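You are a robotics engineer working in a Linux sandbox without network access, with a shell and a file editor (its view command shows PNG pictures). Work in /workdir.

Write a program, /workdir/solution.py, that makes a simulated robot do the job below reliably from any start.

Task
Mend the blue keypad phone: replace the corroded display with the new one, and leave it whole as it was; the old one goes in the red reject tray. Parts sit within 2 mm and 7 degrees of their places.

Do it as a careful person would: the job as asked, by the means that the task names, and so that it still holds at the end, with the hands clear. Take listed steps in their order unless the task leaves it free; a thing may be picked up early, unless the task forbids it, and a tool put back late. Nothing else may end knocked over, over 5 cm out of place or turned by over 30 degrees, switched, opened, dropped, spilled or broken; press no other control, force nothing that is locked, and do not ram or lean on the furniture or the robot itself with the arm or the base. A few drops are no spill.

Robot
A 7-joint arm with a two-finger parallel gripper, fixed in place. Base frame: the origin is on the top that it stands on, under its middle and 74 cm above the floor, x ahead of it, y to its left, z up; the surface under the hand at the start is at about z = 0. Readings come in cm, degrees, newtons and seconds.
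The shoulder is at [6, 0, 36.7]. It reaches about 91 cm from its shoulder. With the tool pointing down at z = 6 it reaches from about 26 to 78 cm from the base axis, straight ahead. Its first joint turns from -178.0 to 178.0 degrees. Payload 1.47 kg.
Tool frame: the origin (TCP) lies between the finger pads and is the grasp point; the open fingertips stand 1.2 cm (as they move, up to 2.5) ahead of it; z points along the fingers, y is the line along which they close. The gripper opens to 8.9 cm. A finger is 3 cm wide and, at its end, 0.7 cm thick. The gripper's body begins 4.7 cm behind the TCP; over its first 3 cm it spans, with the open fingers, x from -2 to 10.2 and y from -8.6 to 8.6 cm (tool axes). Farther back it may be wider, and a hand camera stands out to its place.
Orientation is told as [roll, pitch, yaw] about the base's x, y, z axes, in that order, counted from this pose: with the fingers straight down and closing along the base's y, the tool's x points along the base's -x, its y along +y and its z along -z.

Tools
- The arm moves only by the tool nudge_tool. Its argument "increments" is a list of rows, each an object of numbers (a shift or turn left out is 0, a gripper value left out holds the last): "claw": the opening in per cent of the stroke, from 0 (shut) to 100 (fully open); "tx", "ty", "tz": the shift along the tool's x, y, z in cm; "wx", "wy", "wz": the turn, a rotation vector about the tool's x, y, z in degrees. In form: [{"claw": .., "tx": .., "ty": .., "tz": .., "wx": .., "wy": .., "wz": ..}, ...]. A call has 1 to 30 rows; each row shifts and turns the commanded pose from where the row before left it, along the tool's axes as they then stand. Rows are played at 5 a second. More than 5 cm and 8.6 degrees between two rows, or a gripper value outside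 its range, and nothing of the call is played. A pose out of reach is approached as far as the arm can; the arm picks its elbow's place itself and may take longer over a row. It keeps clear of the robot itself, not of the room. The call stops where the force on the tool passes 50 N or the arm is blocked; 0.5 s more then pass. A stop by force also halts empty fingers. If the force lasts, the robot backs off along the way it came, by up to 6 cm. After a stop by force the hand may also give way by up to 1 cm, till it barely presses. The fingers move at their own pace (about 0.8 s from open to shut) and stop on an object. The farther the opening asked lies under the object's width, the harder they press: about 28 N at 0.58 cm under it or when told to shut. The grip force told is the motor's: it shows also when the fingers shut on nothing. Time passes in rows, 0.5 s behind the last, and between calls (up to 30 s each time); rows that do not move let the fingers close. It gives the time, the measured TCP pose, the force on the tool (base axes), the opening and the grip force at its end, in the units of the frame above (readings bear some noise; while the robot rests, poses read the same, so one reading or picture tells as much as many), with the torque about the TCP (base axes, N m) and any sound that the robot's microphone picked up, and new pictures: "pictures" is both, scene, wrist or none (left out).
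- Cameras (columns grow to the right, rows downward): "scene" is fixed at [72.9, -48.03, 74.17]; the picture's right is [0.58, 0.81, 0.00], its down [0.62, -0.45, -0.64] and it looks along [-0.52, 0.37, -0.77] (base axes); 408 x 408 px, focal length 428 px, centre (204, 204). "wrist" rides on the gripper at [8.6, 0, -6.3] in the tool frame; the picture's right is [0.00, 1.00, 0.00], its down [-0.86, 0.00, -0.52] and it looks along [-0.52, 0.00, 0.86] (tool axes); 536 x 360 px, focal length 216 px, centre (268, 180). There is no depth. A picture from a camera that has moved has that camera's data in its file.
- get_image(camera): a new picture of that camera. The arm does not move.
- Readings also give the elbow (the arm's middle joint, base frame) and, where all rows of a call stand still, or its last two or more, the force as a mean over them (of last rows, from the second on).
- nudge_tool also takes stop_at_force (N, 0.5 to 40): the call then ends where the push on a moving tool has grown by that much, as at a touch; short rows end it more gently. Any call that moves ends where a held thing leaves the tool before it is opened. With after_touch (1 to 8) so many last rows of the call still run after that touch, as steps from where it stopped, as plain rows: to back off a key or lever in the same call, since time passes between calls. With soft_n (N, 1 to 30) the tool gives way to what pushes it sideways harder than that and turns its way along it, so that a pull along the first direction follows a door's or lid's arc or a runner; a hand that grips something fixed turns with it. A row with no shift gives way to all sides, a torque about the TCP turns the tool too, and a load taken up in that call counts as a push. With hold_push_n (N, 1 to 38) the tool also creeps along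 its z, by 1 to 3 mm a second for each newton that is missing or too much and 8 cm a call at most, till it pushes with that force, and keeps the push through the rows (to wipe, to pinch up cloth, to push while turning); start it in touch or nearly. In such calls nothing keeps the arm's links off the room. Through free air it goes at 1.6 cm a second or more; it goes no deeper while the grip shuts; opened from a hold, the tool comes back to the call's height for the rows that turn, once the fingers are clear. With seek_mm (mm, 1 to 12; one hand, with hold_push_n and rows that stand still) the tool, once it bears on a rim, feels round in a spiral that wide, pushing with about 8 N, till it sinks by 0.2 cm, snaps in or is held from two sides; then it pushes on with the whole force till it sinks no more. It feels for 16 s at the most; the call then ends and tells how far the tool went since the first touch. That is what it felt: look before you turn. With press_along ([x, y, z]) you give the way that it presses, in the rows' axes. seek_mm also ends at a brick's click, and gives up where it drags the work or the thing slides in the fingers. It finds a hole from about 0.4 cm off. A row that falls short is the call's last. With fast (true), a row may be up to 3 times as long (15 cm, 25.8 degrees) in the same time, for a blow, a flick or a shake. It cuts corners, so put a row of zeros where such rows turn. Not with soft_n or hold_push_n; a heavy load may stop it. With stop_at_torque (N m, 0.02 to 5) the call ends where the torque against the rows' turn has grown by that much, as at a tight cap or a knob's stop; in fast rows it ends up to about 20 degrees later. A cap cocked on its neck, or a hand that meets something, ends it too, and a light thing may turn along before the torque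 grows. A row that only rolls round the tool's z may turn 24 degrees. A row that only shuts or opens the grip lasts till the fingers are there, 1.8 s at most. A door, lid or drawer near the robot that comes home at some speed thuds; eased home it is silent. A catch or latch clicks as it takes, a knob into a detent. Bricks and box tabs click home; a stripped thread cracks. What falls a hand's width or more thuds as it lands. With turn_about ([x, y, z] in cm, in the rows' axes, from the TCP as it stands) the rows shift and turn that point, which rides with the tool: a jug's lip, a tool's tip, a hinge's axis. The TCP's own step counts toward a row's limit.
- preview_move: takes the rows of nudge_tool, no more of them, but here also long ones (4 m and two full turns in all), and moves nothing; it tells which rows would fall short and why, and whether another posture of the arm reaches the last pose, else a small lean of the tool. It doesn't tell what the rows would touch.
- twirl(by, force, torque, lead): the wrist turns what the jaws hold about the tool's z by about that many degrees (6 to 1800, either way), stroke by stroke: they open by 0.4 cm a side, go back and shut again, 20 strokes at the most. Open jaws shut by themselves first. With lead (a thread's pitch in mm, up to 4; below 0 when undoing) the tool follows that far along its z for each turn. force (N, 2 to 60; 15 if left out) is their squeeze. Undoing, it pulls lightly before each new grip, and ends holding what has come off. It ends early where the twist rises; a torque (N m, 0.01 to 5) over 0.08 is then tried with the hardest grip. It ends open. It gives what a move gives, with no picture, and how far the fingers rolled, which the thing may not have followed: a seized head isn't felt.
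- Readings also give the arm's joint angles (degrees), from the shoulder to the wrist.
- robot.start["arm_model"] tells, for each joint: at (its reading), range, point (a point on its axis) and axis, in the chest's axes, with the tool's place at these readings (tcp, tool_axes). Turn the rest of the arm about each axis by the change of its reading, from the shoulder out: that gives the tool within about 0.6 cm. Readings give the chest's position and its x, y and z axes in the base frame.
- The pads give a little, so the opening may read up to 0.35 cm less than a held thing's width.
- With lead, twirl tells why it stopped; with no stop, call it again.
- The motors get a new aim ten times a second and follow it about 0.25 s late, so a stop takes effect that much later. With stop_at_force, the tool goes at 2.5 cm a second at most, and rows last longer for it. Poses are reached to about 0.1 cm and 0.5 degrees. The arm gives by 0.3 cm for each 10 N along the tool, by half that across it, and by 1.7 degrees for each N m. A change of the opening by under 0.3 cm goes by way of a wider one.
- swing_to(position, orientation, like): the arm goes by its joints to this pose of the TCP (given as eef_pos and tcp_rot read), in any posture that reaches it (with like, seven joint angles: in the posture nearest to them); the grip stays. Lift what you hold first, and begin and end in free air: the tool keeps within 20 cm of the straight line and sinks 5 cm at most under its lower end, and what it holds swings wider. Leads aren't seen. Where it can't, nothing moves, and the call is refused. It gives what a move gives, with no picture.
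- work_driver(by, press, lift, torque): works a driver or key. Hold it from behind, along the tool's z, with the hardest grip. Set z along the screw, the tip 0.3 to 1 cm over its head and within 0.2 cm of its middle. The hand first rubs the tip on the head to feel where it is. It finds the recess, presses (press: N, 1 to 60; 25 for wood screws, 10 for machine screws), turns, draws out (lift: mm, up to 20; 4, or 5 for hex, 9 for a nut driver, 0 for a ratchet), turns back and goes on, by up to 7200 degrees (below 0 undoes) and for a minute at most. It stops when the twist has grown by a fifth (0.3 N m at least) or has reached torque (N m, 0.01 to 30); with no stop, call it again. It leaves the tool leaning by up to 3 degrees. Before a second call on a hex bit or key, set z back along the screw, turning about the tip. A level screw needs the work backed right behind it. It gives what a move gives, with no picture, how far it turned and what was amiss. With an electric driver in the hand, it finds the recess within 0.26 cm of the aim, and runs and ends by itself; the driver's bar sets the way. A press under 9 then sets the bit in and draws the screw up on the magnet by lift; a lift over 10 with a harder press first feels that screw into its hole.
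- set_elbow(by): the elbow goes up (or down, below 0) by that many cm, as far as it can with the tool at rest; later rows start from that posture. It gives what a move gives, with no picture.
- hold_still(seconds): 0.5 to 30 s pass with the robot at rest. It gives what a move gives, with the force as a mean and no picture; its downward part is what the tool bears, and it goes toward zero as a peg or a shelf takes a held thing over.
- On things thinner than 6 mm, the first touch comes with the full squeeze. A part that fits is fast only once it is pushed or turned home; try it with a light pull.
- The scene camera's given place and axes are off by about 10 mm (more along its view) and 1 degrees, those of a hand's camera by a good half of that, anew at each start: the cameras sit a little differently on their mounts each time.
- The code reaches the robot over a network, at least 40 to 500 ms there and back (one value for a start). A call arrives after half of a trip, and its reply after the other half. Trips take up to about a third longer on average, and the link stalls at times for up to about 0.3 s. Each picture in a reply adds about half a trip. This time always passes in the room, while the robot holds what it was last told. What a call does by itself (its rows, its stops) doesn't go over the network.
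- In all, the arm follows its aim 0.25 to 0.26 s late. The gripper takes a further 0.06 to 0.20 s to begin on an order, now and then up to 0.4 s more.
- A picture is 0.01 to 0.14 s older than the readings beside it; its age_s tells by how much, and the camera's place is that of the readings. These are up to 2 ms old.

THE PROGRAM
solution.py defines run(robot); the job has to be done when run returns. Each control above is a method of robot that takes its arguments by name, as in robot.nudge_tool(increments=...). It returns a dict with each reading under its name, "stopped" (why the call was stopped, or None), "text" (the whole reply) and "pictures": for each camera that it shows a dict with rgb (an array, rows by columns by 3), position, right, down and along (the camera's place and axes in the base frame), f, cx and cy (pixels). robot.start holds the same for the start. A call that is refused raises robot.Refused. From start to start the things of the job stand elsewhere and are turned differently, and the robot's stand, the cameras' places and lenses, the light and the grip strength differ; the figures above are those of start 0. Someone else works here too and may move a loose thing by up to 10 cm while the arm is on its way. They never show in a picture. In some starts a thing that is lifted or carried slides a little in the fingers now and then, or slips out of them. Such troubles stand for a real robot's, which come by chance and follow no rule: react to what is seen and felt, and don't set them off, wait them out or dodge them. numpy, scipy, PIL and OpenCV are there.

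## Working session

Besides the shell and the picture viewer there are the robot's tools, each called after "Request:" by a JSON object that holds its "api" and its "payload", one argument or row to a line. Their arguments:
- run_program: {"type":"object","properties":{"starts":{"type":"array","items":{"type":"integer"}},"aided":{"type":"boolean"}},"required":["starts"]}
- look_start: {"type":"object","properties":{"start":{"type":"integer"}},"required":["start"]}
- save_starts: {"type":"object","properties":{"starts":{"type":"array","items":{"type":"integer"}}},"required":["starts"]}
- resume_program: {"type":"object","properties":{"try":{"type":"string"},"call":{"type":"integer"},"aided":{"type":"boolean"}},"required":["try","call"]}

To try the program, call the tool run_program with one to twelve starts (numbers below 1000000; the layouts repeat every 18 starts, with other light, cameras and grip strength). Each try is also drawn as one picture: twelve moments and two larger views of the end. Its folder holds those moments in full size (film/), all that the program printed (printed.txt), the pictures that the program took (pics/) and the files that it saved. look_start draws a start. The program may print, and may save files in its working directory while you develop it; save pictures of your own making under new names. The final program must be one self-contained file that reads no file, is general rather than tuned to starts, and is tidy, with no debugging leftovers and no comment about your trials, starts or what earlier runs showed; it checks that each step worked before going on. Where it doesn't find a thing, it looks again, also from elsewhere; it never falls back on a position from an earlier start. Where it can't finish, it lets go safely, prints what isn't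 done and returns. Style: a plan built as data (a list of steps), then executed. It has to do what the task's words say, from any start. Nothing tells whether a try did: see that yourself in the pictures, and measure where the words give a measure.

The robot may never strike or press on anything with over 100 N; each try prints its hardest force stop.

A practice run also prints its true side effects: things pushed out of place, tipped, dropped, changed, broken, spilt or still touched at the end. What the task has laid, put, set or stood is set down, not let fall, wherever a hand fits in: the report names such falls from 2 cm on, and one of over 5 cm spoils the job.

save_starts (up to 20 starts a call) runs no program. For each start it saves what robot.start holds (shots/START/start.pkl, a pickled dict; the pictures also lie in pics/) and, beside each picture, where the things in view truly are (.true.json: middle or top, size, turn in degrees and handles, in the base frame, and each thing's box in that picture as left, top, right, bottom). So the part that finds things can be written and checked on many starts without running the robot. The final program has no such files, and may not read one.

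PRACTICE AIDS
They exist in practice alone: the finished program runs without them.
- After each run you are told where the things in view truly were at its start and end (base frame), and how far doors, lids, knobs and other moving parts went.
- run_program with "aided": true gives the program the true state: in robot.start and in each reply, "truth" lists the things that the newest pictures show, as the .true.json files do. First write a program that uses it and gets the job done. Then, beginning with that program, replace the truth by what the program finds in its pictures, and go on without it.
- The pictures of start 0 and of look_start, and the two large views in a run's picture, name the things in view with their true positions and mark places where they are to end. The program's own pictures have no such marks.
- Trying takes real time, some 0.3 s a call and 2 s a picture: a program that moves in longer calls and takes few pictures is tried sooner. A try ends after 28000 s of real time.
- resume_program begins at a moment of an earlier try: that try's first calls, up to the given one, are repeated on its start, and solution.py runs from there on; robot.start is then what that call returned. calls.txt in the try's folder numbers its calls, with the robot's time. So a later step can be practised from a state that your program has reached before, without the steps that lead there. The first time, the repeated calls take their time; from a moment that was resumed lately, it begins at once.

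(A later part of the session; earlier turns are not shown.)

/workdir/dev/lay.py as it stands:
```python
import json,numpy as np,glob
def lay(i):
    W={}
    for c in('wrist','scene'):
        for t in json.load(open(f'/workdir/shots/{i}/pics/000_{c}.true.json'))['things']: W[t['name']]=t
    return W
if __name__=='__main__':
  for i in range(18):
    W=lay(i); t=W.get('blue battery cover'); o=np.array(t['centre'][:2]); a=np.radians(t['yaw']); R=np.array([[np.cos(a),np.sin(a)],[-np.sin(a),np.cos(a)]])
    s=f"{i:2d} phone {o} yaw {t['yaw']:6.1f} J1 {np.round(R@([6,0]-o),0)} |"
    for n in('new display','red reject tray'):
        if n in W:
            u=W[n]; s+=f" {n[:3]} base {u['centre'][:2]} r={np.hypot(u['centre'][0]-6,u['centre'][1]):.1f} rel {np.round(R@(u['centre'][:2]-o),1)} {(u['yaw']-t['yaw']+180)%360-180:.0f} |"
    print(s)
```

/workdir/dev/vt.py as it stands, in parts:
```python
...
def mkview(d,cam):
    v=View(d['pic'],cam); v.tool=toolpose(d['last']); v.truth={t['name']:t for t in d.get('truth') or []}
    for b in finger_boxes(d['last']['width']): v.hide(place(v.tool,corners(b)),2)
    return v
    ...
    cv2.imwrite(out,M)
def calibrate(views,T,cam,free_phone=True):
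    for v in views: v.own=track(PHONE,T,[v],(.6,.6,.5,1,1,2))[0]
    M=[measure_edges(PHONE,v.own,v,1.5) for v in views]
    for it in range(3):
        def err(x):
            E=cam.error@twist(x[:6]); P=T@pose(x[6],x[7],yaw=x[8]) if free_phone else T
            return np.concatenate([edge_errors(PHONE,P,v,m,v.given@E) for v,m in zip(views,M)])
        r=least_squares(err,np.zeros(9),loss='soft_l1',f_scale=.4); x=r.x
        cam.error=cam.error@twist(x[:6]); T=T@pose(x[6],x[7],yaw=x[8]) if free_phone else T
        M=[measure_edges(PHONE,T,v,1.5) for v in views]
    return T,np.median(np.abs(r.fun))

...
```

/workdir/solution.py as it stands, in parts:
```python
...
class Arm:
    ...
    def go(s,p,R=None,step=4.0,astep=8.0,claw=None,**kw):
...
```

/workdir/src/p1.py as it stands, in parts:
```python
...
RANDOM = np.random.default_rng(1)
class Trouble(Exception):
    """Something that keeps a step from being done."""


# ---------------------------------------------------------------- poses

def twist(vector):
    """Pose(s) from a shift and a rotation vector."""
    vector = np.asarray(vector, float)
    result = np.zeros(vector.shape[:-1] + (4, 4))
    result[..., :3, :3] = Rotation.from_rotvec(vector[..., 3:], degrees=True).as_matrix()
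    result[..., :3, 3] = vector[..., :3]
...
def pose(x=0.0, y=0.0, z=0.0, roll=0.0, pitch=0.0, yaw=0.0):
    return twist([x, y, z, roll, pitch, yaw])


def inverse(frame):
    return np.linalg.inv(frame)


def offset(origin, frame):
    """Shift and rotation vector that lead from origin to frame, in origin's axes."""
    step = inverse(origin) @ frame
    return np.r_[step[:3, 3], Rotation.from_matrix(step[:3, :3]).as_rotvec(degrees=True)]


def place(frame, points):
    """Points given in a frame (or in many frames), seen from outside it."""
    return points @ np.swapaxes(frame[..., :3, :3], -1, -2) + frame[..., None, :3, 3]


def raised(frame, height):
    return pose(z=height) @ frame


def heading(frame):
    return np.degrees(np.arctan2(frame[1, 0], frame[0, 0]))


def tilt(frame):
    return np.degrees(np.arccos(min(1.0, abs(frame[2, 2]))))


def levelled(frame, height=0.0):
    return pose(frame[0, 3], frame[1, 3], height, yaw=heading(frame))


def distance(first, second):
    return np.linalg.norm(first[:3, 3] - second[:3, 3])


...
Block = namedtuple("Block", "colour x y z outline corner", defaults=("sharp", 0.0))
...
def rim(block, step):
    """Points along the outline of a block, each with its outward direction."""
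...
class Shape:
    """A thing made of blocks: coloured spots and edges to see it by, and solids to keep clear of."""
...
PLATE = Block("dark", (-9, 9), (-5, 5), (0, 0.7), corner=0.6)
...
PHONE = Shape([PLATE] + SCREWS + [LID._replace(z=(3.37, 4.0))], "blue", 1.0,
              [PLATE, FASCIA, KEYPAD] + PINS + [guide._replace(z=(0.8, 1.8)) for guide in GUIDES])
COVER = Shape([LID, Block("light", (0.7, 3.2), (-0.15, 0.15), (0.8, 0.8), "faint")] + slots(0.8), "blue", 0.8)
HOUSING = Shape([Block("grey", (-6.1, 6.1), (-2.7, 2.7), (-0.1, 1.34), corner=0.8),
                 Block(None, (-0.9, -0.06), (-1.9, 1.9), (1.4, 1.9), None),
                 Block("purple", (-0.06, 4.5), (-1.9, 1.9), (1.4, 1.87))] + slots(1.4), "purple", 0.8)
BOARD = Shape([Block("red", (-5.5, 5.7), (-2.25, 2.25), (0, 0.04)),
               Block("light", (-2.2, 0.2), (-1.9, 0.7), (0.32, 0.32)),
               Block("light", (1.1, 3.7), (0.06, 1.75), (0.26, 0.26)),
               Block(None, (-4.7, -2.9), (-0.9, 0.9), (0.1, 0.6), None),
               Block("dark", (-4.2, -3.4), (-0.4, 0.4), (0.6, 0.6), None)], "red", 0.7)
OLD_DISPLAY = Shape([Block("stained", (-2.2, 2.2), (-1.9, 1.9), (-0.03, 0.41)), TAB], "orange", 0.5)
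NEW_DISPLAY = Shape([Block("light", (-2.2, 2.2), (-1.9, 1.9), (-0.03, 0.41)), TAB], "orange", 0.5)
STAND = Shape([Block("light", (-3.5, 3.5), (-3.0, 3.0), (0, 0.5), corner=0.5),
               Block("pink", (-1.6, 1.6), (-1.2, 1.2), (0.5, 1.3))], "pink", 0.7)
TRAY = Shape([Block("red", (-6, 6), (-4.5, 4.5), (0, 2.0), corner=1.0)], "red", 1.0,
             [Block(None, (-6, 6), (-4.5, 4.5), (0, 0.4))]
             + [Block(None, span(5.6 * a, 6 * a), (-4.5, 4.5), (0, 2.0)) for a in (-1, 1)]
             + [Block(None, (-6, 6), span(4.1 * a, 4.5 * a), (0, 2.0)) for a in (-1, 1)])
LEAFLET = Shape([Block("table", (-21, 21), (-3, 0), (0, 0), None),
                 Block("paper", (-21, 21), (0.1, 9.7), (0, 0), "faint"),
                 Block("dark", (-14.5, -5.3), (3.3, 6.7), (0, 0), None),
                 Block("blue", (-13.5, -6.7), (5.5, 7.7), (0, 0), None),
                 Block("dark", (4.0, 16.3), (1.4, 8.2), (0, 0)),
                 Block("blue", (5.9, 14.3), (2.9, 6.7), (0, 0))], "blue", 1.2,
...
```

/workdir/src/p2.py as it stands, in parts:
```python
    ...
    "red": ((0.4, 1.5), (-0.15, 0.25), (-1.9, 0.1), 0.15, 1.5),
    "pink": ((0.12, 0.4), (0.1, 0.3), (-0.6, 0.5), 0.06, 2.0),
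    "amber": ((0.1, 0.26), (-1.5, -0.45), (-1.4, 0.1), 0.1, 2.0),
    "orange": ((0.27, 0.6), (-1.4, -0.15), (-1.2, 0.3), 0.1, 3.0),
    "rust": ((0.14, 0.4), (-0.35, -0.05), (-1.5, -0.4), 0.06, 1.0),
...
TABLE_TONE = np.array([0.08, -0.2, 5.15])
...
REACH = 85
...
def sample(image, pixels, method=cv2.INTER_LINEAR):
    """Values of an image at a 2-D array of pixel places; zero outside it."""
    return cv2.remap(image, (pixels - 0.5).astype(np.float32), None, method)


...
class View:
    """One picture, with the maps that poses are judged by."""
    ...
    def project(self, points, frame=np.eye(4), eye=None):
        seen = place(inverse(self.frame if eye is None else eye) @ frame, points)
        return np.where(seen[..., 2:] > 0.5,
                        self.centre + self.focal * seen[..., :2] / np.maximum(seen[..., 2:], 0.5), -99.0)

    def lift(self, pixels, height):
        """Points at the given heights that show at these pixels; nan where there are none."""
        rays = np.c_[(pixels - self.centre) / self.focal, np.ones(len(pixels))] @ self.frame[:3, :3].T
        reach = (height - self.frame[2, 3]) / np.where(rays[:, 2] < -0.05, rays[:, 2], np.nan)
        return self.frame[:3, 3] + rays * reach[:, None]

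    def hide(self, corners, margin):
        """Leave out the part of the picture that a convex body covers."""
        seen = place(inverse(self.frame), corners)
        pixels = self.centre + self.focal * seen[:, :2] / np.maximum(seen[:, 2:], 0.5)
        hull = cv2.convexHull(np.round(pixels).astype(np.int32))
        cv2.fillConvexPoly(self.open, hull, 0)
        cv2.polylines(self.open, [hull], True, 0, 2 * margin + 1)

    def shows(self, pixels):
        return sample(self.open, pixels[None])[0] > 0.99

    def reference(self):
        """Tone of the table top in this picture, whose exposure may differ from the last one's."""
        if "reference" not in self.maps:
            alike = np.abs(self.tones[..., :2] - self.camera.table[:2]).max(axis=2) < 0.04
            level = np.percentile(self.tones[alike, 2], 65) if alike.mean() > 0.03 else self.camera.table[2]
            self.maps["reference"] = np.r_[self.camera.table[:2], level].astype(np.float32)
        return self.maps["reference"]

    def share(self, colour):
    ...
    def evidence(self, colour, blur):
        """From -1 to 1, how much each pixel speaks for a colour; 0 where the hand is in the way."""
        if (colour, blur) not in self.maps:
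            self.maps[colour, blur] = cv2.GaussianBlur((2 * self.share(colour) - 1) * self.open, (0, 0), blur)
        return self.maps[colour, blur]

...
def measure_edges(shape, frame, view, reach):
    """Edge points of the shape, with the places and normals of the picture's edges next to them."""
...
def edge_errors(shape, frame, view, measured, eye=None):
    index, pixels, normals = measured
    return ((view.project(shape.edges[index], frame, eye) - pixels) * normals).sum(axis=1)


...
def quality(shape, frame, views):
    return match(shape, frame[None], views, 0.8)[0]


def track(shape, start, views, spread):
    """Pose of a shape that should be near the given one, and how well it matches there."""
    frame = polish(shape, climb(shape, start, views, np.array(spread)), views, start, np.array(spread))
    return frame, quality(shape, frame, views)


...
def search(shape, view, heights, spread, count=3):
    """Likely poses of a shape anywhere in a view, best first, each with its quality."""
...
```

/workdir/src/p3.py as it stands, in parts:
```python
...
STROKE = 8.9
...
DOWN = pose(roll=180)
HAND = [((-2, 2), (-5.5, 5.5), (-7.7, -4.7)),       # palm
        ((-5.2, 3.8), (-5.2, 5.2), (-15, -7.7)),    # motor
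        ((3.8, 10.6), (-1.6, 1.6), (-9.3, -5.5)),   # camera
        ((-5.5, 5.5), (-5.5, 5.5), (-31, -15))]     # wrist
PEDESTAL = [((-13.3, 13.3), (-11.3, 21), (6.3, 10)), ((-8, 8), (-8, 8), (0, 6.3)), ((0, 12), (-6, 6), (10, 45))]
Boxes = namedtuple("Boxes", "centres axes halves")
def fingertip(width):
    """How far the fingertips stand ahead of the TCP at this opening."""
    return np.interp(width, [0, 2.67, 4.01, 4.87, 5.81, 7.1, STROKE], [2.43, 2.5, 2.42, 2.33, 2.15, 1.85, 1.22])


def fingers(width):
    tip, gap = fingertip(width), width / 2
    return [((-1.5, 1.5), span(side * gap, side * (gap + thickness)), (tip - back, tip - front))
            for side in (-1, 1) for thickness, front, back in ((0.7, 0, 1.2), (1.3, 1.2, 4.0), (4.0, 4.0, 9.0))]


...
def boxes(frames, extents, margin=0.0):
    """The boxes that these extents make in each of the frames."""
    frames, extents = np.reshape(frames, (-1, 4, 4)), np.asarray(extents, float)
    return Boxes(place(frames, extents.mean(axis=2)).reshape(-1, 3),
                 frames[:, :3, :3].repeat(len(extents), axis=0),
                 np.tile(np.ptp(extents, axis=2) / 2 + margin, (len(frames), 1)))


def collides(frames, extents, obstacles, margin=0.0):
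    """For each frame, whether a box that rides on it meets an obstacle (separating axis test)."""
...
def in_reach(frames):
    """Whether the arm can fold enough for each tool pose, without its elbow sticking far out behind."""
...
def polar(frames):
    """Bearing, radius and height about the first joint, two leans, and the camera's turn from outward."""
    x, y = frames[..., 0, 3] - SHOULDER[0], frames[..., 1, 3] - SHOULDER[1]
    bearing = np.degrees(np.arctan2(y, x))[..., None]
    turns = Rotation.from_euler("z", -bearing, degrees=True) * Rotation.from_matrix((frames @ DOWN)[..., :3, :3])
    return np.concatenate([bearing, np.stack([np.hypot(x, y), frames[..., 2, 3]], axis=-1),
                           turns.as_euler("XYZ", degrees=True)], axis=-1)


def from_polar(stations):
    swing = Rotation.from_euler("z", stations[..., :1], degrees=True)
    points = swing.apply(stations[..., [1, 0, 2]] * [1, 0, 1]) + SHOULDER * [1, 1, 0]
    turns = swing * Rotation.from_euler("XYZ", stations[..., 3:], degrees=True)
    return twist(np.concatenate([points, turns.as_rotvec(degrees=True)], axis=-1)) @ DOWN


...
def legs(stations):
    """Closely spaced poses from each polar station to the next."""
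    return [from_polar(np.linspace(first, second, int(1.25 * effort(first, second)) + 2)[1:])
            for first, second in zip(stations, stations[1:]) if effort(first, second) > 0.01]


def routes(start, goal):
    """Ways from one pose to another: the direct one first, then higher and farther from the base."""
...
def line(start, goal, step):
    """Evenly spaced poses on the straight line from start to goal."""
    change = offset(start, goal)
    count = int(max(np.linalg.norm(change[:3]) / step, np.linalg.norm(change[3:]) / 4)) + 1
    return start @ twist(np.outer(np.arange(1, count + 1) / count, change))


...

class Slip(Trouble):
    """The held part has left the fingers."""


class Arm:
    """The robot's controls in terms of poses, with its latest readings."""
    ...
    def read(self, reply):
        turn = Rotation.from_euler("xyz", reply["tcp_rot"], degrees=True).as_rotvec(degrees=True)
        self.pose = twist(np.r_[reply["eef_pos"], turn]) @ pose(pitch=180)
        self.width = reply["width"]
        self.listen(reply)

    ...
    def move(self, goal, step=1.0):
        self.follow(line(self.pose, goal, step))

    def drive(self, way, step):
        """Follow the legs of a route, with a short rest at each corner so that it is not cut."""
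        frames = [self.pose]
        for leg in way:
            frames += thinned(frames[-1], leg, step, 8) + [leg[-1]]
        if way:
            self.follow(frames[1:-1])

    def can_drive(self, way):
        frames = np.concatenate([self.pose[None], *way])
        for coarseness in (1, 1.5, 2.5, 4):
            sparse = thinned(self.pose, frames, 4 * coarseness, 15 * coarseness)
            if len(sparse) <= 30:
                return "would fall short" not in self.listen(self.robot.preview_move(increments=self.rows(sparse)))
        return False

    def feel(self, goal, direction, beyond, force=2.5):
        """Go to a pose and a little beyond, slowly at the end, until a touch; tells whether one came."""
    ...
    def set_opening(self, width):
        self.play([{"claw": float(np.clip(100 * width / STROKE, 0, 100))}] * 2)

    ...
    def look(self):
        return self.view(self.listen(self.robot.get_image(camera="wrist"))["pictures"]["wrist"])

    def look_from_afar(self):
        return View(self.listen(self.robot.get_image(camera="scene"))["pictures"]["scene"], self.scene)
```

```bash
cd /workdir; python - <<'E'
s=open('src/p1.py').read()
a=s.index('STAND = '); b=s.index('TRAY = ')
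s=s[:a]+'''STAND = Shape([Block("light", (-3.5, 3.5), (-3.0, 3.0), (0, 0.5)),
               Block("light", (-1.6, 1.6), (-1.2, 1.2), (0.5, 1.1))], "light", 1.0)
'''+s[b:]
open('src/p1.py','w').write(s)
s=open('src/p2.py').read()
s=s.replace('''    "pink": ((0.12, 0.4), (0.1, 0.3), (-0.6, 0.5), 0.06, 2.0),
    "amber": ((0.1, 0.26), (-1.5, -0.45), (-1.4, 0.1), 0.1, 2.0),
''','')
s=s.replace('''        cv2.polylines(self.open, [hull], True, 0, 2 * margin + 1)
''','''        cv2.polylines(self.open, [hull], True, 0, 2 * margin + 1)
        self.maps.clear()

    def learn_table(self, phone):
        """Take the table's tone from a ring around the phone's fixture."""
        ring = np.array([(x, y, 0) for x, y, _, _ in rim(PLATE._replace(x=(-12, 12), y=(-8, 8)), 0.5)])
        pixels = self.project(ring, phone)
        found = sample(self.tones, pixels[None])[0]
        found = found[self.shows(pixels) & (np.abs(found - TABLE_TONE) < [0.2, 0.25, 1.0]).all(axis=1)]
        if len(found) > 20:
            self.camera.table = np.median(found, axis=0)
            self.maps.clear()
''')
s+='''

def calibrate(views, phone):
    """Fit the camera's error and the phone's pose to views from several sides; gives the pose."""
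    camera, slack = views[0].camera, np.array([0.6, 0.6, 0.6, 0.8, 0.8, 0.8])
    frames = [track(PHONE, phone, [view], (0.8, 0.8, 0.5, 1, 1, 2))[0] for view in views]
    for _ in range(3):
        measured = [measure_edges(PHONE, frame, view, 1.5) for frame, view in zip(frames, views)]

        def errors(step):
            error, trial = camera.error @ twist(step[:6]), phone @ pose(step[6], step[7], yaw=step[8])
            misses = [edge_errors(PHONE, trial, view, edges, view.given @ error)
                      for view, edges in zip(views, measured)]
            return np.concatenate([*misses, 0.3 * offset(np.eye(4), error) / slack])

        step = least_squares(errors, np.zeros(9), loss="soft_l1", f_scale=0.4).x
        camera.error, phone = camera.error @ twist(step[:6]), phone @ pose(step[6], step[7], yaw=step[8])
        frames = [phone] * len(views)
    return phone
'''
open('src/p2.py','w').write(s)
E
cat > src/p4.py <<'E'


# ---------------------------------------------------------------- the things and how to hold them

# A grip closes on "width" with the fingertips "tip" above the part's underside, at (x, y) in its frame.
# It closes across the part, or "endwise"; with "feel" the fingertips first touch down on what is below.
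Grip = namedtuple("Grip", "width tip x y endwise lean feel cost", defaults=(0.0, 0.0, False, 0, False, 0.0))
Grasp = namedtuple("Grasp", "grip frame opening")
LEANS = (-45, -35, -25, -15, 15, 25, 35, 45)


def long_grips(width, tips):
    return [Grip(width, tip, x, cost=abs(x) + rank) for rank, tip in enumerate(tips)
            for x in (0, -1.2, 1.2, -2.5, 2.5, -4, 4)]


BOARD_GRIPS = (long_grips(4.5, (-0.35, -0.15)) + [Grip(2.6, 0.12, -1.0, -0.6, feel=True, cost=2.5)]
               + [Grip(4.5, 0.05, lean=lean, feel=True, cost=5) for lean in (-20, 20)])
DISPLAY_GRIPS = [grip._replace(width=width, endwise=endwise, cost=grip.cost + endwise)
                 for width, endwise in ((3.8, False), (4.4, True))
                 for grip in [Grip(0, 0.15, x, cost=abs(x)) for x in (0, -1.2, 1.2)] + [Grip(0, 0.3, cost=2)]
                 + [Grip(0, tip, lean=lean, cost=2 + abs(lean + 5) / 15 + 2 * tip)
                    for tip in (-0.45, 0.08) for lean in LEANS]]


def grasps(grips):
    """Tool poses in the part's frame for each grip, from either end, with a wide and a narrow opening."""
    for grip, side, play in itertools.product(grips, (0, 180), (1.0, 0.5)):
        anchor = 1.5 * grip.lean / 45
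        height = grip.tip + (1.5 - abs(anchor)) * np.sin(np.radians(abs(grip.lean)))
        frame = (pose(yaw=90 * grip.endwise) @ pose(grip.x, grip.y, height, yaw=side) @ pose(pitch=grip.lean)
                 @ DOWN @ pose(x=-anchor, z=-fingertip(grip.width)))
        yield Grasp(grip._replace(cost=grip.cost + 2 * (1 - play)), frame, grip.width + play)


def fits_phone(grip):
    """Whether a part held this way can be put into the phone."""
    return not (grip.endwise or grip.lean or grip.feel) and abs(grip.x) < 0.3 * grip.width


class Thing:
    """Something on the bench: its look, its latest pose and, for a part of the phone, its seat."""

    def __init__(self, name, shape, margin=0.05, grips=(), seat=None, latches=False):
        self.name, self.shape, self.margin = name, shape, margin
        self.grasps, self.seat, self.latches = list(grasps(grips)), seat, latches
        self.frame = None
        self.sure = False
        self.latched = latches

    def solids(self):
        return self.frame @ self.shape.frame, self.shape.solids

    def corners(self):
        frame, extents = self.solids()
        return place(frame, np.concatenate([corners(extent) for extent in extents]))


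Load = namedtuple("Load", "part grasp held")
CELL = 0.5
CRUISE = 2.9


class Bench:
    """Where everything is, and where there is room."""

    def __init__(self):
        self.phone = Thing("phone", PHONE)
        self.cover = Thing("battery cover", COVER, 0.05, long_grips(5.6, (0.1, 0.4)), pose(z=3.3), True)
        self.housing = Thing("inner housing", HOUSING, 0.05, long_grips(5.4, (0.4, 0.8)), pose(z=1.9), True)
        self.board = Thing("circuit board", BOARD, 0.05, BOARD_GRIPS, pose(z=2.5))
        self.old_display = Thing("corroded display", OLD_DISPLAY, 0.05, DISPLAY_GRIPS, pose(-3, 0, 2.0))
        self.new_display = Thing("new display", NEW_DISPLAY, 0.05, DISPLAY_GRIPS, pose(-3, 0, 2.0))
        self.stand = Thing("display stand", STAND, 0.1)
        self.tray = Thing("reject tray", TRAY, 0.2)
        self.leaflet = Thing("leaflet", LEAFLET, 1.0)
        self.things = list(vars(self).values())
        steps = np.arange(-REACH, REACH, CELL)
        self.cells = np.dstack([*np.meshgrid(steps, steps), np.zeros((len(steps),) * 2)])
        self.table = np.zeros(self.cells.shape[:2], bool)

    def others(self, thing):
        return [other for other in self.things if other is not thing and other.frame is not None]

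    def obstacles(self, skip=None, floor=0.0):
        groups = [boxes(np.eye(4), PEDESTAL + [((-200, 200), (-200, 200), (-10, floor))])]
        groups += [boxes(*thing.solids(), thing.margin) for thing in self.others(skip)]
        return Boxes(*map(np.concatenate, zip(*groups)))

    def has_room(self, tools, part, *widths):
        """For each tool pose, whether the hand can be there, with the part between its fingers."""
        hand = HAND + [extent for width in widths for extent in fingers(width)]
        return in_reach(tools) & ~collides(tools, hand, self.obstacles(part))

    def passable(self, tools, width, load):
        """For each tool pose, whether hand and load pass well clear of everything, and above all loose things."""
        margin = 0.3
        obstacles = self.obstacles(load and load.part, CRUISE - margin)
        blocked = collides(tools, HAND + fingers(width), obstacles, margin)
        if load:
            blocked |= collides(tools @ load.held, load.part.shape.solids, obstacles, margin)
        return in_reach(tools) & ~blocked

    def ways(self, start, goal, width, load=None):
        """Free routes from start to goal.  A hand that starts in a tight spot may first work out of it."""
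        if self.passable(goal[None], width, load)[0]:
            for way in routes(start, goal):
                free = self.passable(np.concatenate([*way, goal[None]]), width, load)
                if free[min(np.argmax(free), 4):].all():
                    yield way

    def over(self, tool, load):
        """The lowest pose straight above this one at which the load can be carried, or None."""
        tools = np.array([raised(tool, height) for height in np.arange(0.9, 5, 0.25)])
        free = self.passable(tools, load.grasp.grip.width, load)
        return raised(tools[np.argmax(free)], 0.1) if free.any() else None

    def chart(self, view):
        """Note where a view shows bare table top."""
        pixels = view.project(self.cells.reshape(-1, 3)).reshape(*self.table.shape, 2)
        steep = np.linalg.norm(self.cells - view.frame[:3, 3], axis=2) < 2.5 * view.frame[2, 3]
        self.table |= steep & (sample(view.evidence("table", 1.0), pixels) > 0.3)

    def room(self, part, frames, taken=()):
        """How far the part, lying in each of these poses, would be from other things and the table's edge."""
        free = cv2.morphologyEx(self.table.astype(np.uint8), cv2.MORPH_CLOSE, np.ones((3, 3)))
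        for outline in [thing.corners() for thing in self.others(part)] + list(taken):
            cv2.fillConvexPoly(free, cv2.convexHull(np.round((outline[:, :2] + REACH) / CELL).astype(np.int32)), 0)
        gaps = CELL * cv2.distanceTransform(free, cv2.DIST_L2, 5)
        return sample(gaps, (place(frames, part.shape.edges[::2])[..., :2] + REACH) / CELL + 0.5).min(axis=1)

    def parking(self, part, taken=()):
        """Free places on the table for a part, the best first: near, roomy and in line with the phone."""
        steps = np.arange(-42, 42, 1.5)
        spots = np.array(list(itertools.product(steps, steps, [0], [0], [0], (0, -35, 35, -70, 70, 90, 180))))
        frames = self.phone.frame @ twist(spots)
        room = self.room(part, frames, taken)
        detour = np.linalg.norm(frames[:, :2, 3] - part.frame[:2, 3], axis=1) + np.hypot(*spots[:, :2].T)
        cost = detour / 2 + 5 * np.maximum(0, 3.5 - room) + np.abs(spots[:, 5]) / 5
        usable = np.flatnonzero((room > 1.5) & (polar(frames @ DOWN)[:, 1] > 22))
        return frames[usable[np.argsort(cost[usable])][:1500]]


# ---------------------------------------------------------------- where parts are to go

class Target:
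    """A place for a part: the poses that will do, and a test whether the part is there."""
    base = None
    exact = False

    def __init__(self, bench, part):
        self.bench, self.part = bench, part


class OnTable(Target):
    def goals(self):
        """The cover leaves the nearest place to the housing, which comes out after it."""
        bench, taken = self.bench, []
        if self.part is bench.cover and bench.housing.latched:
            taken = [place(spot, HOUSING.edges) for spot in bench.parking(bench.housing)[:1]]
        return bench.parking(self.part, taken)

    def reached(self):
        frame = self.part.frame
        return frame[2, 3] < 0.25 and tilt(frame) < 3 and self.bench.room(self.part, frame[None])[0] > 1.0


class OnBattery(Target):
    """The thin board rests on the battery, where the fingers can get below its edges again."""
    REST = pose(1.8, 0, 2.0)

    def __init__(self, bench, part):
        super().__init__(bench, part)
        self.base = bench.housing

    def goals(self):
        return np.array([self.base.frame @ self.REST @ pose(yaw=yaw) for yaw in (0, 180)])

    def reached(self):
        x, y, z = offset(self.base.frame @ self.REST, self.part.frame)[:3]
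        return abs(x) < 1.5 and abs(y) < 1.0 and abs(z) < 0.3 and tilt(self.part.frame) < 3


class InTray(Target):
    def __init__(self, bench, part):
        super().__init__(bench, part)
        self.base = bench.tray

    def inside(self, frames, margin):
        outline = place(inverse(self.base.frame) @ frames, self.part.shape.edges)
        return (np.abs(outline) < [5.7 - margin, 4.2 - margin, 1.6]).all(axis=(-2, -1))

    def goals(self):
        spots = np.array(list(itertools.product(np.arange(-3, 3.1, 0.5), np.arange(-1.5, 1.6, 0.5), [0.4],
                                                [0], [0], range(0, 360, 30))))
        frames = self.base.frame @ twist(spots)
        turn = np.degrees(np.arccos(np.clip(frames[:, :3, 0] @ self.part.frame[:3, 0], -1, 1)))
        order = np.argsort(np.hypot(*spots[:, :2].T) + turn / 60)
        return frames[order][self.inside(frames[order], 0.5)]

    def reached(self):
        return self.inside(self.part.frame, -0.3)


class InPhone(Target):
    exact = True

    def goals(self):
        return (self.bench.phone.frame @ self.part.seat)[None]

    def miss(self, frame):
        """By how much a pose is off the seat: sideways (at the part's worst end) and upward."""
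        shift = place(inverse(self.goals()[0]) @ frame, self.part.shape.edges) - self.part.shape.edges
        return np.linalg.norm(shift[:, :2], axis=1).max(), shift[:, 2].mean()

    def reached(self):
        aside, above = self.miss(self.part.frame)
        return aside < 0.15 and above < 0.15 and tilt(self.part.frame) < 2.5
E
cat > src/p5.py <<'E'


# ---------------------------------------------------------------- the job

BACK = pose(z=-3.5)
SINK = np.array([0, 0, -1.0])
SEEN, GLIMPSED = 0.62, 0.4
LEVEL = (0.8, 0.8, 0.05, 0.3, 0.3, 6)
NEARBY = (0.3, 0.3, 0.15, 1.5, 1.5, 2.5)
ANYHOW = (0.6, 0.6, 0.6, 8, 8, 6)


class Mender:
    """Finds, takes and puts the parts, and checks each time that it has worked."""

    def __init__(self, robot):
        self.arm, self.bench = Arm(robot), Bench()
        self.first_pose = self.arm.pose
        self.first_view = self.arm.view(robot.start["pictures"]["wrist"])
        self.scene_view = View(robot.start["pictures"]["scene"], self.arm.scene)
        self.load = None

    # ---- getting about

    def way_to(self, goal, width, onward=()):
        """A free route to a pose that the arm can follow, together with the legs onward from it, or None."""
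        ways = self.bench.ways(self.arm.pose, goal, width, self.load)
        return next((way for way in itertools.islice(ways, 0, 7, 3) if self.arm.can_drive([*way, *onward])), None)

    def travel(self, goal):
        """Go to a pose by a free route; tells whether there was one."""
        way = self.way_to(goal, self.arm.width)
        if way is not None:
            self.arm.drive(way, 2.5 if self.load else 4.5)
            self.check_load()
        return way is not None

    def check_load(self):
        if self.load and self.arm.width < self.load.grasp.grip.width - 0.4:
            raise Slip("the part is no longer between the fingers")

    # ---- looking

    def look(self, hide_load=True):
        view = self.arm.look()
        if self.bench.leaflet.frame is not None:
            view.hide(self.bench.leaflet.corners(), 2)
        if self.load and hide_load:
            view.hide(place(self.arm.pose @ self.load.held, self.load.part.shape.edges), 6)
        return view

    def look_at(self, point, height, apart_from=None):
        """A view of a point from the nearest pose that shows it and its surroundings, or None."""
        height, steps = 7 if self.load else height, np.arange(-12, 12.1, 2)
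        spots = np.array(list(itertools.product(point[0] + steps, point[1] + steps, [height],
                                                [0], [0], range(0, 360, 30))))
        tools = twist(spots) @ DOWN
        eyes = tools @ inverse(self.first_pose) @ self.first_view.frame
        around = point + np.array([(x, y, 0) for x in (-4, 0, 4) for y in (-4, 0, 4)])
        pixels = self.first_view.project(around, eye=eyes)
        hidden = 1 - self.first_view.shows(pixels.reshape(-1, 2)).reshape(len(tools), -1).mean(axis=1)
        cost = (np.linalg.norm(eyes[:, :3, 3] - point, axis=1) + 20 * hidden + np.abs(polar(tools)[:, 5]) / 30
                + np.linalg.norm(pixels[:, 4] - self.first_view.centre, axis=1) / 40)
        usable = self.bench.passable(tools, STROKE, self.load) & (hidden < 0.5)
        if apart_from is not None:
            usable &= np.linalg.norm(eyes[:, :3, 3] - apart_from.frame[:3, 3], axis=1) > 8
        rays = twist(np.c_[np.linspace(point, eyes[usable, :3, 3], 12)[3:].reshape(-1, 3),
                           np.zeros((9 * usable.sum(), 3))])
        usable[usable] = ~collides(rays, [((-1, 1),) * 3], self.bench.obstacles()).reshape(9, -1)[1:].any(axis=0)
        if not self.load:
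            self.arm.set_opening(STROKE)
        for tool in tools[usable][np.argsort(cost[usable])][:40:5]:
            if self.travel(tool):
                return self.look()
        return None

    def confirm(self, thing, spread=NEARBY):
        """Look whether a thing is about where it is believed to be, and correct its pose if so."""
        frame, score = track(thing.shape, thing.frame, [self.look()], spread)
        thing.sure = score > SEEN
        if thing.sure:
            self.note(thing, frame)
        return thing.sure

    def note(self, thing, frame):
        bench = self.bench
        thing.frame, thing.sure = frame, True
        if thing is bench.new_display and abs(frame[2, 3] - 1.3) < 0.3 and distance(frame, bench.phone.frame) > 11:
            bench.stand.frame = levelled(frame)

    def likely_spots(self, thing, heights):
        """Points to look at for a thing, and from how high: its last place, hints from afar, then all around."""
        if thing.frame is not None:
            yield thing.frame[:3, 3], 10
        afar = self.arm.look_from_afar()
        if self.bench.leaflet.frame is not None:
            afar.hide(self.bench.leaflet.corners(), 2)
        for view in (afar, self.overview):
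            for frame, score in search(thing.shape, view, heights, LEVEL, 2)[:1]:
                if score > GLIMPSED:
                    yield frame[:3, 3], 10
        for spot in ((0, 0), (17, 3), (-20, 0), (0, -12), (-20, -12), (17, -12), (20, 14), (-35, 0), (30, 0)):
            yield place(self.bench.phone.frame, np.array([[*spot, 0]]))[0], 18

    def find(self, thing):
        """Search for a thing until two close views agree on its pose."""
        heights, spread = ((0,), LEVEL) if thing is self.bench.tray else ((0, 0.6, 1.3, 2.0, 2.7, 3.5), ANYHOW)
        spots = self.likely_spots(thing, heights)
        for point, height in spots:
            for _ in range(3):
                first = self.look_at(point, height)
                found = search(thing.shape, first, heights, spread) if first else []
                if not found or found[0][1] < GLIMPSED:
                    break
                moved = np.linalg.norm(found[0][0][:2, 3] - point[:2])
                point, was_close, height = found[0][0][:3, 3], height == 10 and moved < 4, 10
                if was_close:
                    second = self.look_at(point, height, first)
                    views = [first, second] if second else [first]
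                    found += search(thing.shape, second, heights, spread, 2) if second else []
                    frame, score = max((track(thing.shape, frame, views, spread) for frame, _ in found),
                                       key=lambda result: result[1])
                    if score > SEEN:
                        return self.note(thing, track(thing.shape, frame, views, np.multiply(spread, 0.5))[0])
                    break
        raise Lost(f"the {thing.name} was not found")

    # ---- the first look round

    def rise_over(self, point):
        """Go above a point, higher than anything on the bench, and turn the camera outward there."""
        start, goal = polar(self.arm.pose), polar(pose(*point) @ DOWN)
        up = np.r_[start[0], max(start[1], 31), max(start[2], 32), start[3:]]
        across = np.r_[goal[0], max(goal[1], 31), up[2:]]
        self.arm.drive(legs([start, up, across, np.r_[across[:2], 32, 0, 0, 0]]), 4.5)

    def find_phone(self):
        """Find the phone and the leaflet from high up."""
        bench, arm = self.bench, self.arm
        hints = [hint for view in (self.first_view, self.scene_view) for hint in search(PHONE, view, [0], LEVEL, 2)]
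        frame, score = max(hints, key=lambda hint: hint[1], default=(None, 0))
        self.rise_over(frame[:3, 3] if score > SEEN else self.scene_view.lift(self.scene_view.centre[None], 0)[0])
        overhead = arm.pose
        for turn in (0, 70, -70):
            arm.move(overhead @ pose(yaw=turn), 4)
            view = arm.look()
            for thing in (bench.phone, bench.leaflet):
                found = search(thing.shape, view, [0], LEVEL, 4) if thing.frame is None else []
                if found and found[0][1] > 0.68:
                    thing.frame, self.overview = levelled(found[0][0]), view
                    for seen in (view, self.scene_view):
                        seen.learn_table(bench.phone.frame if bench.phone.frame is not None else thing.frame)
            if bench.phone.frame is not None and bench.leaflet.frame is not None:
                break
        if bench.phone.frame is None:
            raise Lost("the phone was not found")

    def survey(self):
        """Measure the phone closely, the camera's own error with it, and chart the free table around it."""
        bench, views = self.bench, [self.overview]
        bearing, radius = polar(bench.phone.frame @ DOWN)[:2]
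        for aside, out, height, turn in ((0, 5, 19, 0), (-5, 2, 11, 50), (0, 2, 9, 0), (5, 2, 11, -50)):
            station = np.array([bearing + np.degrees(aside / radius), max(radius, 22) + out, height, 0, 0, turn])
            if self.travel(from_polar(station)):
                views.append(self.arm.look())
        phone = calibrate(views, bench.phone.frame)
        if len(views) < 3 or quality(PHONE, phone, views) < SEEN:
            raise Trouble("the phone could not be measured")
        bench.phone.frame = max((phone, phone @ pose(yaw=180)),
                                key=lambda frame: quality(COVER, frame @ bench.cover.seat, views[1:]))
        for part in (bench.cover, bench.housing, bench.board, bench.old_display):
            self.note(part, bench.phone.frame @ part.seat)
        if bench.leaflet.frame is not None:
            bench.leaflet.frame = levelled(track(LEAFLET, bench.leaflet.frame, views, LEVEL)[0])
        for view in views:
            bench.chart(view)
            if bench.leaflet.frame is not None:
                view.hide(bench.leaflet.corners(), 2)

    def find_supplies(self):
        for thing in (self.bench.new_display, self.bench.tray):
            self.find(thing)

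    # ---- taking and putting

    def free_goals(self, target, load):
        """The target's poses for which the hand has room, each with the tool pose to carry the load to."""
        goals, grasp = target.cached, load.grasp
        tools = raised(goals @ inverse(load.held), 0.1 if target.exact else 0.6)
        usable = self.bench.has_room(tools, load.part, grasp.grip.width, grasp.opening)
        usable &= self.bench.has_room(tools @ BACK, load.part, grasp.opening)
        for goal in goals[usable][:200:4] if len(goals) > 2 else goals[usable]:
            over = self.bench.over(goal @ inverse(load.held), load)
            if over is not None:
                yield goal, over

    def choose(self, part, target):
        """The best grasp with which the part can be taken and brought to the target, or None."""
        bench = self.bench
        frame = part.frame if tilt(part.frame) > 3 else levelled(part.frame, part.frame[2, 3])
        target.cached = target.goals()
        options = [grasp for grasp in part.grasps if fits_phone(grasp.grip) or not target.exact]
        for grasp in sorted(options, key=lambda grasp: grasp.grip.cost + abs(polar(frame @ grasp.frame)[5]) / 60):
            tool, load = frame @ grasp.frame, Load(part, grasp, inverse(grasp.frame))
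            approach, lifted = line(tool @ BACK, tool, 0.5), raised(tool, 1.2)
            if not (bench.has_room(approach, part, grasp.opening).all() and in_reach(lifted[None])[0]
                    and bench.has_room(tool[None], part, grasp.grip.width)[0]):
                continue
            goals = list(itertools.islice(self.free_goals(target, load), 4))
            way = self.way_to(tool @ BACK, grasp.opening, [approach, lifted[None]]) if goals else None
            for goal, over in goals if way is not None else ():
                carry = next(bench.ways(self.leave(lifted, load), over, grasp.grip.width, load), None)
                if carry is not None and self.arm.can_drive([*way, *carry, (goal @ grasp.frame)[None]]):
                    return grasp, way
        return None

    def leave(self, lifted, load):
        """The pose from which a part that has just been lifted is carried off."""
        over = self.bench.over(raised(lifted, -0.9), load)
        return lifted if over is None else over

    def take(self, part, grasp, way):
        arm, bench, grip, expected = self.arm, self.bench, grasp.grip, part.frame
        arm.set_opening(grasp.opening)
        arm.drive(way, 4.5)
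        if not self.confirm(part) or distance(part.frame, expected) > 0.8:
            raise Trouble(f"the {part.name} is not where it was")
        frame = part.frame if tilt(part.frame) > 3 else levelled(part.frame, part.frame[2, 3])
        tool = frame @ grasp.frame
        arm.move(tool @ pose(z=-2.0))
        touched = arm.feel(tool, tool[:3, 2], 0.4 if grip.feel else 0.0)
        miss = offset(tool, arm.pose)
        part.sure = False
        if touched and miss[2] < -0.3:
            raise Trouble(f"the fingers met something beside the {part.name}")
        arm.set_opening(grip.width - 0.6)
        if abs(arm.width - grip.width) > 0.35:
            raise Trouble(f"the fingers did not close on the {part.name}")
        self.load = Load(part, grasp, inverse(grasp.frame @ pose(x=miss[0], z=miss[2])))
        part.latched = False
        arm.move(raised(arm.pose, 1.2), 0.12)
        self.check_load()
        arm.move(self.leave(arm.pose, self.load), 0.5)

    def inspect_load(self):
        """Measure how the part sits in the fingers, where it may have slid."""
        part, view = self.load.part, self.look(hide_load=False)
        for spread in ((0.15, 0.04, 0.1, 0.7, 2, 0.7), (0.6, 0.05, 0.4, 1.5, 8, 1.5)):
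            frame, score = track(part.shape, self.arm.pose @ self.load.held, [view], spread)
            if score > SEEN:
                self.load = self.load._replace(held=inverse(self.arm.pose) @ frame)
                return
        raise Trouble(f"the {part.name} cannot be made out between the fingers")

    def carry(self, target):
        """Bring the load over the best free goal of the target; gives that goal."""
        self.load.part.frame = self.arm.pose @ self.load.held
        target.cached = target.goals()
        for goal, over in itertools.islice(self.free_goals(target, self.load), 6):
            if self.travel(over):
                return goal
        raise Trouble(f"there is no way to carry the {self.load.part.name} to its place")

    def put(self, target):
        """Set the load down at the target and let go of it."""
        goal, part = self.carry(target), self.load.part
        if target.base is self.bench.tray and not self.confirm(target.base, LEVEL):
            self.find(target.base)
            goal = self.carry(target)
        if target.exact:
            self.insert(target, goal)
        else:
            tool = goal @ inverse(self.load.held)
            touched = self.arm.feel(tool, SINK, 0.6)
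            self.check_load()
            if not touched or self.arm.pose[2, 3] > tool[2, 3] + 0.9:
                self.arm.move(raised(tool, CRUISE + 0.2))
                raise Trouble(f"the place for the {part.name} is not as it was")
        self.release()
        self.confirm(part)

    def insert(self, target, goal):
        """Lower the load into its seat, again and again with small corrections until it goes all the way."""
        arm, part, grasp = self.arm, self.load.part, self.load.grasp
        for attempt in range(9):
            if attempt % 3 == 0:
                self.inspect_load()
                if not self.bench.has_room(raised(goal @ inverse(self.load.held), 0.15)[None], part,
                                           grasp.grip.width, grasp.opening)[0]:
                    raise Trouble(f"the {part.name} has slid too far in the fingers")
            shake = RANDOM.normal(size=2) * 0.012 * attempt
            tool = goal @ pose(*shake) @ inverse(self.load.held)
            arm.move(raised(tool, 1.0 if part.latches else 0.6))
            arm.feel(tool, SINK, 0.3)
            self.check_load()
            aside, above = target.miss(arm.pose @ self.load.held)
            if part.latches and aside < 0.12 and above < 0.35:
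                snaps = arm.snaps
                arm.feel(arm.pose, SINK, 0.7, 12)
                return
            if above < 0.13 and aside < 0.14:
                return
            arm.move(raised(arm.pose, 1.2 if part.latches else 0.6), 0.15)
        raise Trouble(f"the {part.name} does not go into its seat")

    def release(self):
        part, grasp, held = self.load
        part.frame, self.load = self.arm.pose @ held, None
        part.frame = levelled(part.frame, part.frame[2, 3]) if tilt(part.frame) < 6 else part.frame
        self.arm.set_opening(grasp.opening)
        self.arm.move(self.arm.pose @ BACK, 0.7)

    def press_home(self, part):
        """Press a seated part down with the shut fingertips until its latches snap."""
        arm, top = self.arm, part.shape.solids[:, 2, 1].max()
        tool = min((part.frame @ pose(z=top + fingertip(0), yaw=side) @ DOWN for side in (0, 180)),
                   key=lambda tool: abs(polar(tool)[5]))
        if not self.travel(raised(tool, 2.0)):
            raise Trouble(f"the {part.name} cannot be reached to press it")
        arm.set_opening(0)
        snaps = arm.snaps
        for force in (20, 32):
            if arm.snaps == snaps:
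                arm.feel(tool, SINK, 1.6, force)
        arm.move(raised(tool, 3.0))
        arm.set_opening(STROKE)
        self.confirm(part)
        part.latched = arm.snaps > snaps

    def recover(self, trouble):
        """After a mishap, end with empty fingers above the bench."""
        if self.load and not isinstance(trouble, Slip):
            try:
                return self.put(self.resting_place(self.load.part))
            except Slip:
                pass
            except Trouble:
                if self.load:
                    self.lay_down()
        if self.load:
            self.load.part.frame, self.load.part.sure = levelled(self.arm.pose @ self.load.held), False
            self.load = None
        self.arm.play([{"tz": -1.0}] * (3 if self.arm.pose[2, 3] < 8 else 0))

    def lay_down(self):
        """Lower the load where it is until it rests on something, and let go."""
        part = self.load.part
        try:
            self.arm.feel(raised(self.arm.pose, -(self.arm.pose @ self.load.held)[2, 3]), SINK, 0.3)
            self.release()
        except Trouble:
            self.load = None
        part.sure = False

    def resting_place(self, part):
        return (OnBattery if part is self.bench.board else OnTable)(self.bench, part)

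    def transfer(self, name, destination):
        """Bring a part to its destination, whatever slips or shifts on the way."""
        part = getattr(self.bench, name)
        target = destination(self.bench, part)
        for _ in range(14):
            try:
                if not part.sure:
                    self.find(part)
                if target.reached():
                    if part.latched or not (target.exact and part.latches):
                        return
                    self.press_home(part)
                    continue
                for place_to_go in (target, self.resting_place(part)):
                    choice = self.choose(part, place_to_go)
                    if choice:
                        self.take(part, *choice)
                        snaps = self.arm.snaps
                        self.put(place_to_go)
                        part.latched = self.arm.snaps > snaps
                        break
                else:
                    part.sure = False
                    raise Trouble(f"there is no way to take hold of the {part.name}")
            except Lost:
                raise
            except Trouble as trouble:
                print(f"Trying again: {trouble}.")
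                self.recover(trouble)
        raise Trouble(f"the {part.name} could not be brought to its place")

    def stand_clear(self):
        """Lift the open hand well above the work."""
        station = polar(self.arm.pose)
        self.arm.set_opening(STROKE)
        self.travel(from_polar(np.r_[station[0], max(station[1], 28), max(station[2], 18), 0, 0, 0]))


Step = namedtuple("Step", "title action arguments", defaults=((),))
PLAN = [
    Step("find the phone", Mender.find_phone),
    Step("measure the phone and the room around it", Mender.survey),
    Step("find the new display and the reject tray", Mender.find_supplies),
    Step("take off the battery cover", Mender.transfer, ("cover", OnTable)),
    Step("take out the inner housing with the battery", Mender.transfer, ("housing", OnTable)),
    Step("lift out the circuit board", Mender.transfer, ("board", OnBattery)),
    Step("put the corroded display in the reject tray", Mender.transfer, ("old_display", InTray)),
    Step("seat the new display", Mender.transfer, ("new_display", InPhone)),
    Step("put the circuit board back on its pins", Mender.transfer, ("board", InPhone)),
    Step("snap the inner housing back", Mender.transfer, ("housing", InPhone)),
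    Step("snap the battery cover back", Mender.transfer, ("cover", InPhone)),
    Step("move the hand clear", Mender.stand_clear),
]


def run(robot):
    mender = Mender(robot)
    for index, step in enumerate(PLAN):
        try:
            step.action(mender, *step.arguments)
        except (Trouble, robot.Refused) as trouble:
            print(f"Stopped: {trouble}.")
            print("Not done:", "; ".join(later.title for later in PLAN[index:]) + ".")
            if mender.load:
                mender.lay_down()
            return
        print(f"Done: {step.title}.")
E
python - <<'E'
s=open('/workdir/src/p1.py').read()
s=s.replace('''    """Something that keeps a step from being done."""
''','''    """Something that keeps a step from being done."""


class Slip(Trouble):
    """The held part has left the fingers."""


class Lost(Trouble):
    """A thing was not found, wherever it was looked for."""
''')
open('/workdir/src/p1.py','w').write(s)
s=open('/workdir/src/p3.py').read()
s=s.replace('''class Slip(Trouble):
    """The held part has left the fingers."""


''','')
open('/workdir/src/p3.py','w').write(s)
E
cat > dev/wrap.py <<'E'


# ======== DEV HARNESS
import pickle, time, traceback, functools
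np.set_printoptions(precision=2, suppress=True, linewidth=200)
_LOG = open('log.txt', 'w'); _T0 = time.process_time(); _S = dict(t=0, n=0, W={}, m=None, depth=0)
_print = print
def log(*a): _print('[%5.0f c%3d cpu%4.0f]' % (_S['t'], _S['n'], time.process_time() - _T0), *a, file=_LOG, flush=True)
def print(*a): log('PRINT', *a); _print(*a)
NAMES = {id(COVER): 'blue battery cover', id(HOUSING): 'grey inner housing', id(BOARD): 'red circuit board', id(OLD_DISPLAY): 'corroded display',
         id(NEW_DISPLAY): 'new display', id(TRAY): 'red reject tray', id(LEAFLET): 'leaflet', id(PHONE): 'phone fascia'}
def PF(F):
    m = _S['m']; P = m.bench.phone.frame if m and m.bench.phone.frame is not None else np.eye(4)
    G = inverse(P) @ F; return '(%.2f %.2f %.2f yaw %.1f tilt %.1f)' % (*G[:3, 3], heading(G), tilt(G))
def TR(shape):
    t = _S['W'].get(NAMES.get(id(shape)))
    return '' if not t else 'TRUE ' + PF(pose(*t['centre'][:2], t['foot_top_z'][0], yaw=t['yaw']))[:-9] + 'tilt %s)' % t['tilt']
class Spy:
    def __init__(s, r): s.r = r; s.start = r.start; s.Refused = r.Refused
    def __getattr__(s, name):
        def call(**k):
            if name == 'nudge_tool' and 'inject' in globals(): 
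                o = inject(s, k)
                if o: return o
            o = getattr(s.r, name)(**k); _S['n'] += name != 'preview_move'; _S['t'] = o.get('t', _S['t'])
            for t in o.get('truth') or []: _S['W'][t['name']] = t
            extra = [x for x in o['text'].split('\n') if x.startswith(('heard', 'the '))]
            if name == 'preview_move':
                if 'would fall short' in o: log('      preview', len(k['increments']), o['would fall short'][:110])
            elif name == 'nudge_tool':
                if extra or (o['stopped'] and 'changed by' not in o['stopped']): log('      EVENT', o['stopped'], extra)
            elif name == 'get_image':
                m = _S['m']; log('      picture', k['camera'], extra or '')
                pickle.dump(dict(pic=o['pictures'][k['camera']], truth=o.get('truth'), pose=m.arm.pose, width=m.arm.width, error=m.arm.wrist.error, table=m.arm.wrist.table,
                                 things={t.name: t.frame for t in m.bench.things}, load=m.load and (m.load.part.name, m.load.held)), open('%03d.pkl' % _S['n'], 'wb'))
            return o
        return call
def _wrap(owner, name, after=None, before=None):
    f = getattr(owner, name) if owner else globals()[name]
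    @functools.wraps(f)
    def g(*a, **k):
        if before: before(*a, **k)
        _S['depth'] += name in ('search', 'calibrate')
        try: r = f(*a, **k)
        finally: _S['depth'] -= name in ('search', 'calibrate')
        if after: after(r, *a, **k)
        return r
    setattr(owner, name, g) if owner else globals().__setitem__(name, g)
_wrap(None, 'track', lambda r, sh, st, v, sp: _S['depth'] or log('    track', NAMES.get(id(sh)), len(v), 'q %.2f' % r[1], PF(r[0]), 'from', PF(st), TR(sh)))
_wrap(None, 'search', lambda r, sh, *a: log('    search', NAMES.get(id(sh)), ' '.join('%.2f %s' % (q, PF(F)) for F, q in r), TR(sh)))
_wrap(None, 'calibrate', lambda r, v, p: log('    calibrate', len(v), offset(np.eye(4), v[0].camera.error), 'phone', r[:3, 3], heading(r), 'q', [round(quality(PHONE, r, [x]), 2) for x in v],
      'dir', [round(quality(COVER, r @ pose(z=3.3, yaw=y), v[1:]), 3) for y in (0, 180)], v[0].camera.table))
_wrap(Mender, 'choose', lambda r, m, part, t: log('  choose', part.name, type(t).__name__, r and (tuple(r[0].grip), r[0].opening, 'psi %.0f' % polar(part.frame @ r[0].frame)[5])))
_wrap(Mender, 'carry', lambda r, m, t: log('  carried to', PF(r), 'at', PF(m.arm.pose @ m.load.held)))
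_wrap(Mender, 'look_at', lambda r, m, p, h, a=None: log('  look_at', PF(pose(*p)), h, r and (PF(m.arm.pose), 'psi %.0f' % polar(m.arm.pose)[5])))
_wrap(Mender, 'inspect_load', lambda r, m: log('  in hand', offset(inverse(m.load.grasp.frame), m.load.held), 'w', m.arm.width))
_wrap(Mender, 'press_home', lambda r, m, p: log('  pressed', p.latched))
_wrap(Arm, 'feel', lambda r, a, g, d, b, f=2.5: log('    feel', r, 'F', f, 'miss', (inverse(_S['m'].bench.phone.frame)[:3, :3] @ (a.pose[:3, 3] - g[:3, 3])), _S['m'].load and PF(a.pose @ _S['m'].load.held)))
_wrap(Mender, '__init__', None, lambda m, r: _S.__setitem__('m0', m))
_init = Mender.__init__
def _i(m, r): _init(m, r); _S['m'] = m
Mender.__init__ = _i
_run = run
def run(robot):
    try: _run(Spy(robot))
    except Exception: log(traceback.format_exc()); _print(traceback.format_exc()[-1500:])
    log('END')
E
cat > dev/build.sh <<'E'
#!/bin/bash
cd /workdir; cat src/p[1-5].py > final.py
if [ "$1" = final ]; then cp final.py solution.py; else cat final.py dev/wrap.py "$@" > solution.py; fi
python -c "import ast;ast.parse(open('solution.py').read())" && wc -l final.py
E
chmod +x dev/build.sh; dev/build.sh; sed -i 's/finger_boxes/fingers/; s/for f in (.p1.,.p2.,.p3.)/for f in ("p1","p2","p3","p4","p5")/; s/^def calibrate/def old_calibrate/' dev/vt.py; python - <<'E'
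exec(open('/workdir/dev/vt.py').read())
T=from_polar(np.array([20.,30,10,5,-8,70])); print(polar(T), polar(np.array([T,T])), in_reach(np.array([T])))
b=Bench(); print([t.name for t in b.things], len(b.new_display.grasps))
print(len(list(routes(T,from_polar(np.array([0.,25,5,0,0,0]))))))
E
```

```text
1316 final.pyTraceback (most recent call last):
  File "<stdin>", line 2, in <module>
  File "<string>", line 74, in polar
  File "scipy/spatial/transform/_rotation.pyx", line 1428, in scipy.spatial.transform._rotation.Rotation.from_euler
  File "scipy/spatial/transform/_rotation.pyx", line 536, in scipy.spatial.transform._rotation._format_angles
ValueError: Expected float, 1D array, or 2D array for parameter `angles` corresponding to `seq`, got shape (2, 1, 1).
```

```bash
cd /workdir; sed -i 's/Rotation.from_euler("z", -bearing, degrees=True) \* Rotation.from_matrix((frames @ DOWN)\[..., :3, :3\])/Rotation.from_matrix((twist(bearing * [0, 0, 0, 0, 0, -1]) @ frames @ DOWN)[..., :3, :3])/; s/swing = Rotation.from_euler("z", stations\[..., :1\], degrees=True)/swing = Rotation.from_rotvec(stations[..., :1] * [0, 0, 1], degrees=True)/' src/p3.py; dev/build.sh; wc -l src/*; python - <<'E'
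exec(open('/workdir/dev/vt.py').read())
T=from_polar(np.array([20.,30,10,5,-8,70])); print(polar(T), polar(np.array([T,T])), in_reach(np.array([T])))
b=Bench(); print([t.name for t in b.things], len(b.new_display.grasps))
t0=time.time();print(len(list(routes(T,from_polar(np.array([0.,25,5,0,0,0]))))),time.time()-t0)
E
```

```text
1316 final.py
  183 src/p1.py
  281 src/p2.py
  210 src/p3.py
  218 src/p4.py
  424 src/p5.py
 1316 total
[20. 30. 10.  5. -8. 70.] [[20. 30. 10.  5. -8. 70.]
 [20. 30. 10.  5. -8. 70.]] [ True]
['phone', 'battery cover', 'inner housing', 'circuit board', 'corroded display', 'new display', 'display stand', 'reject tray', 'leaflet'] 160
63 0.12346839904785156
```

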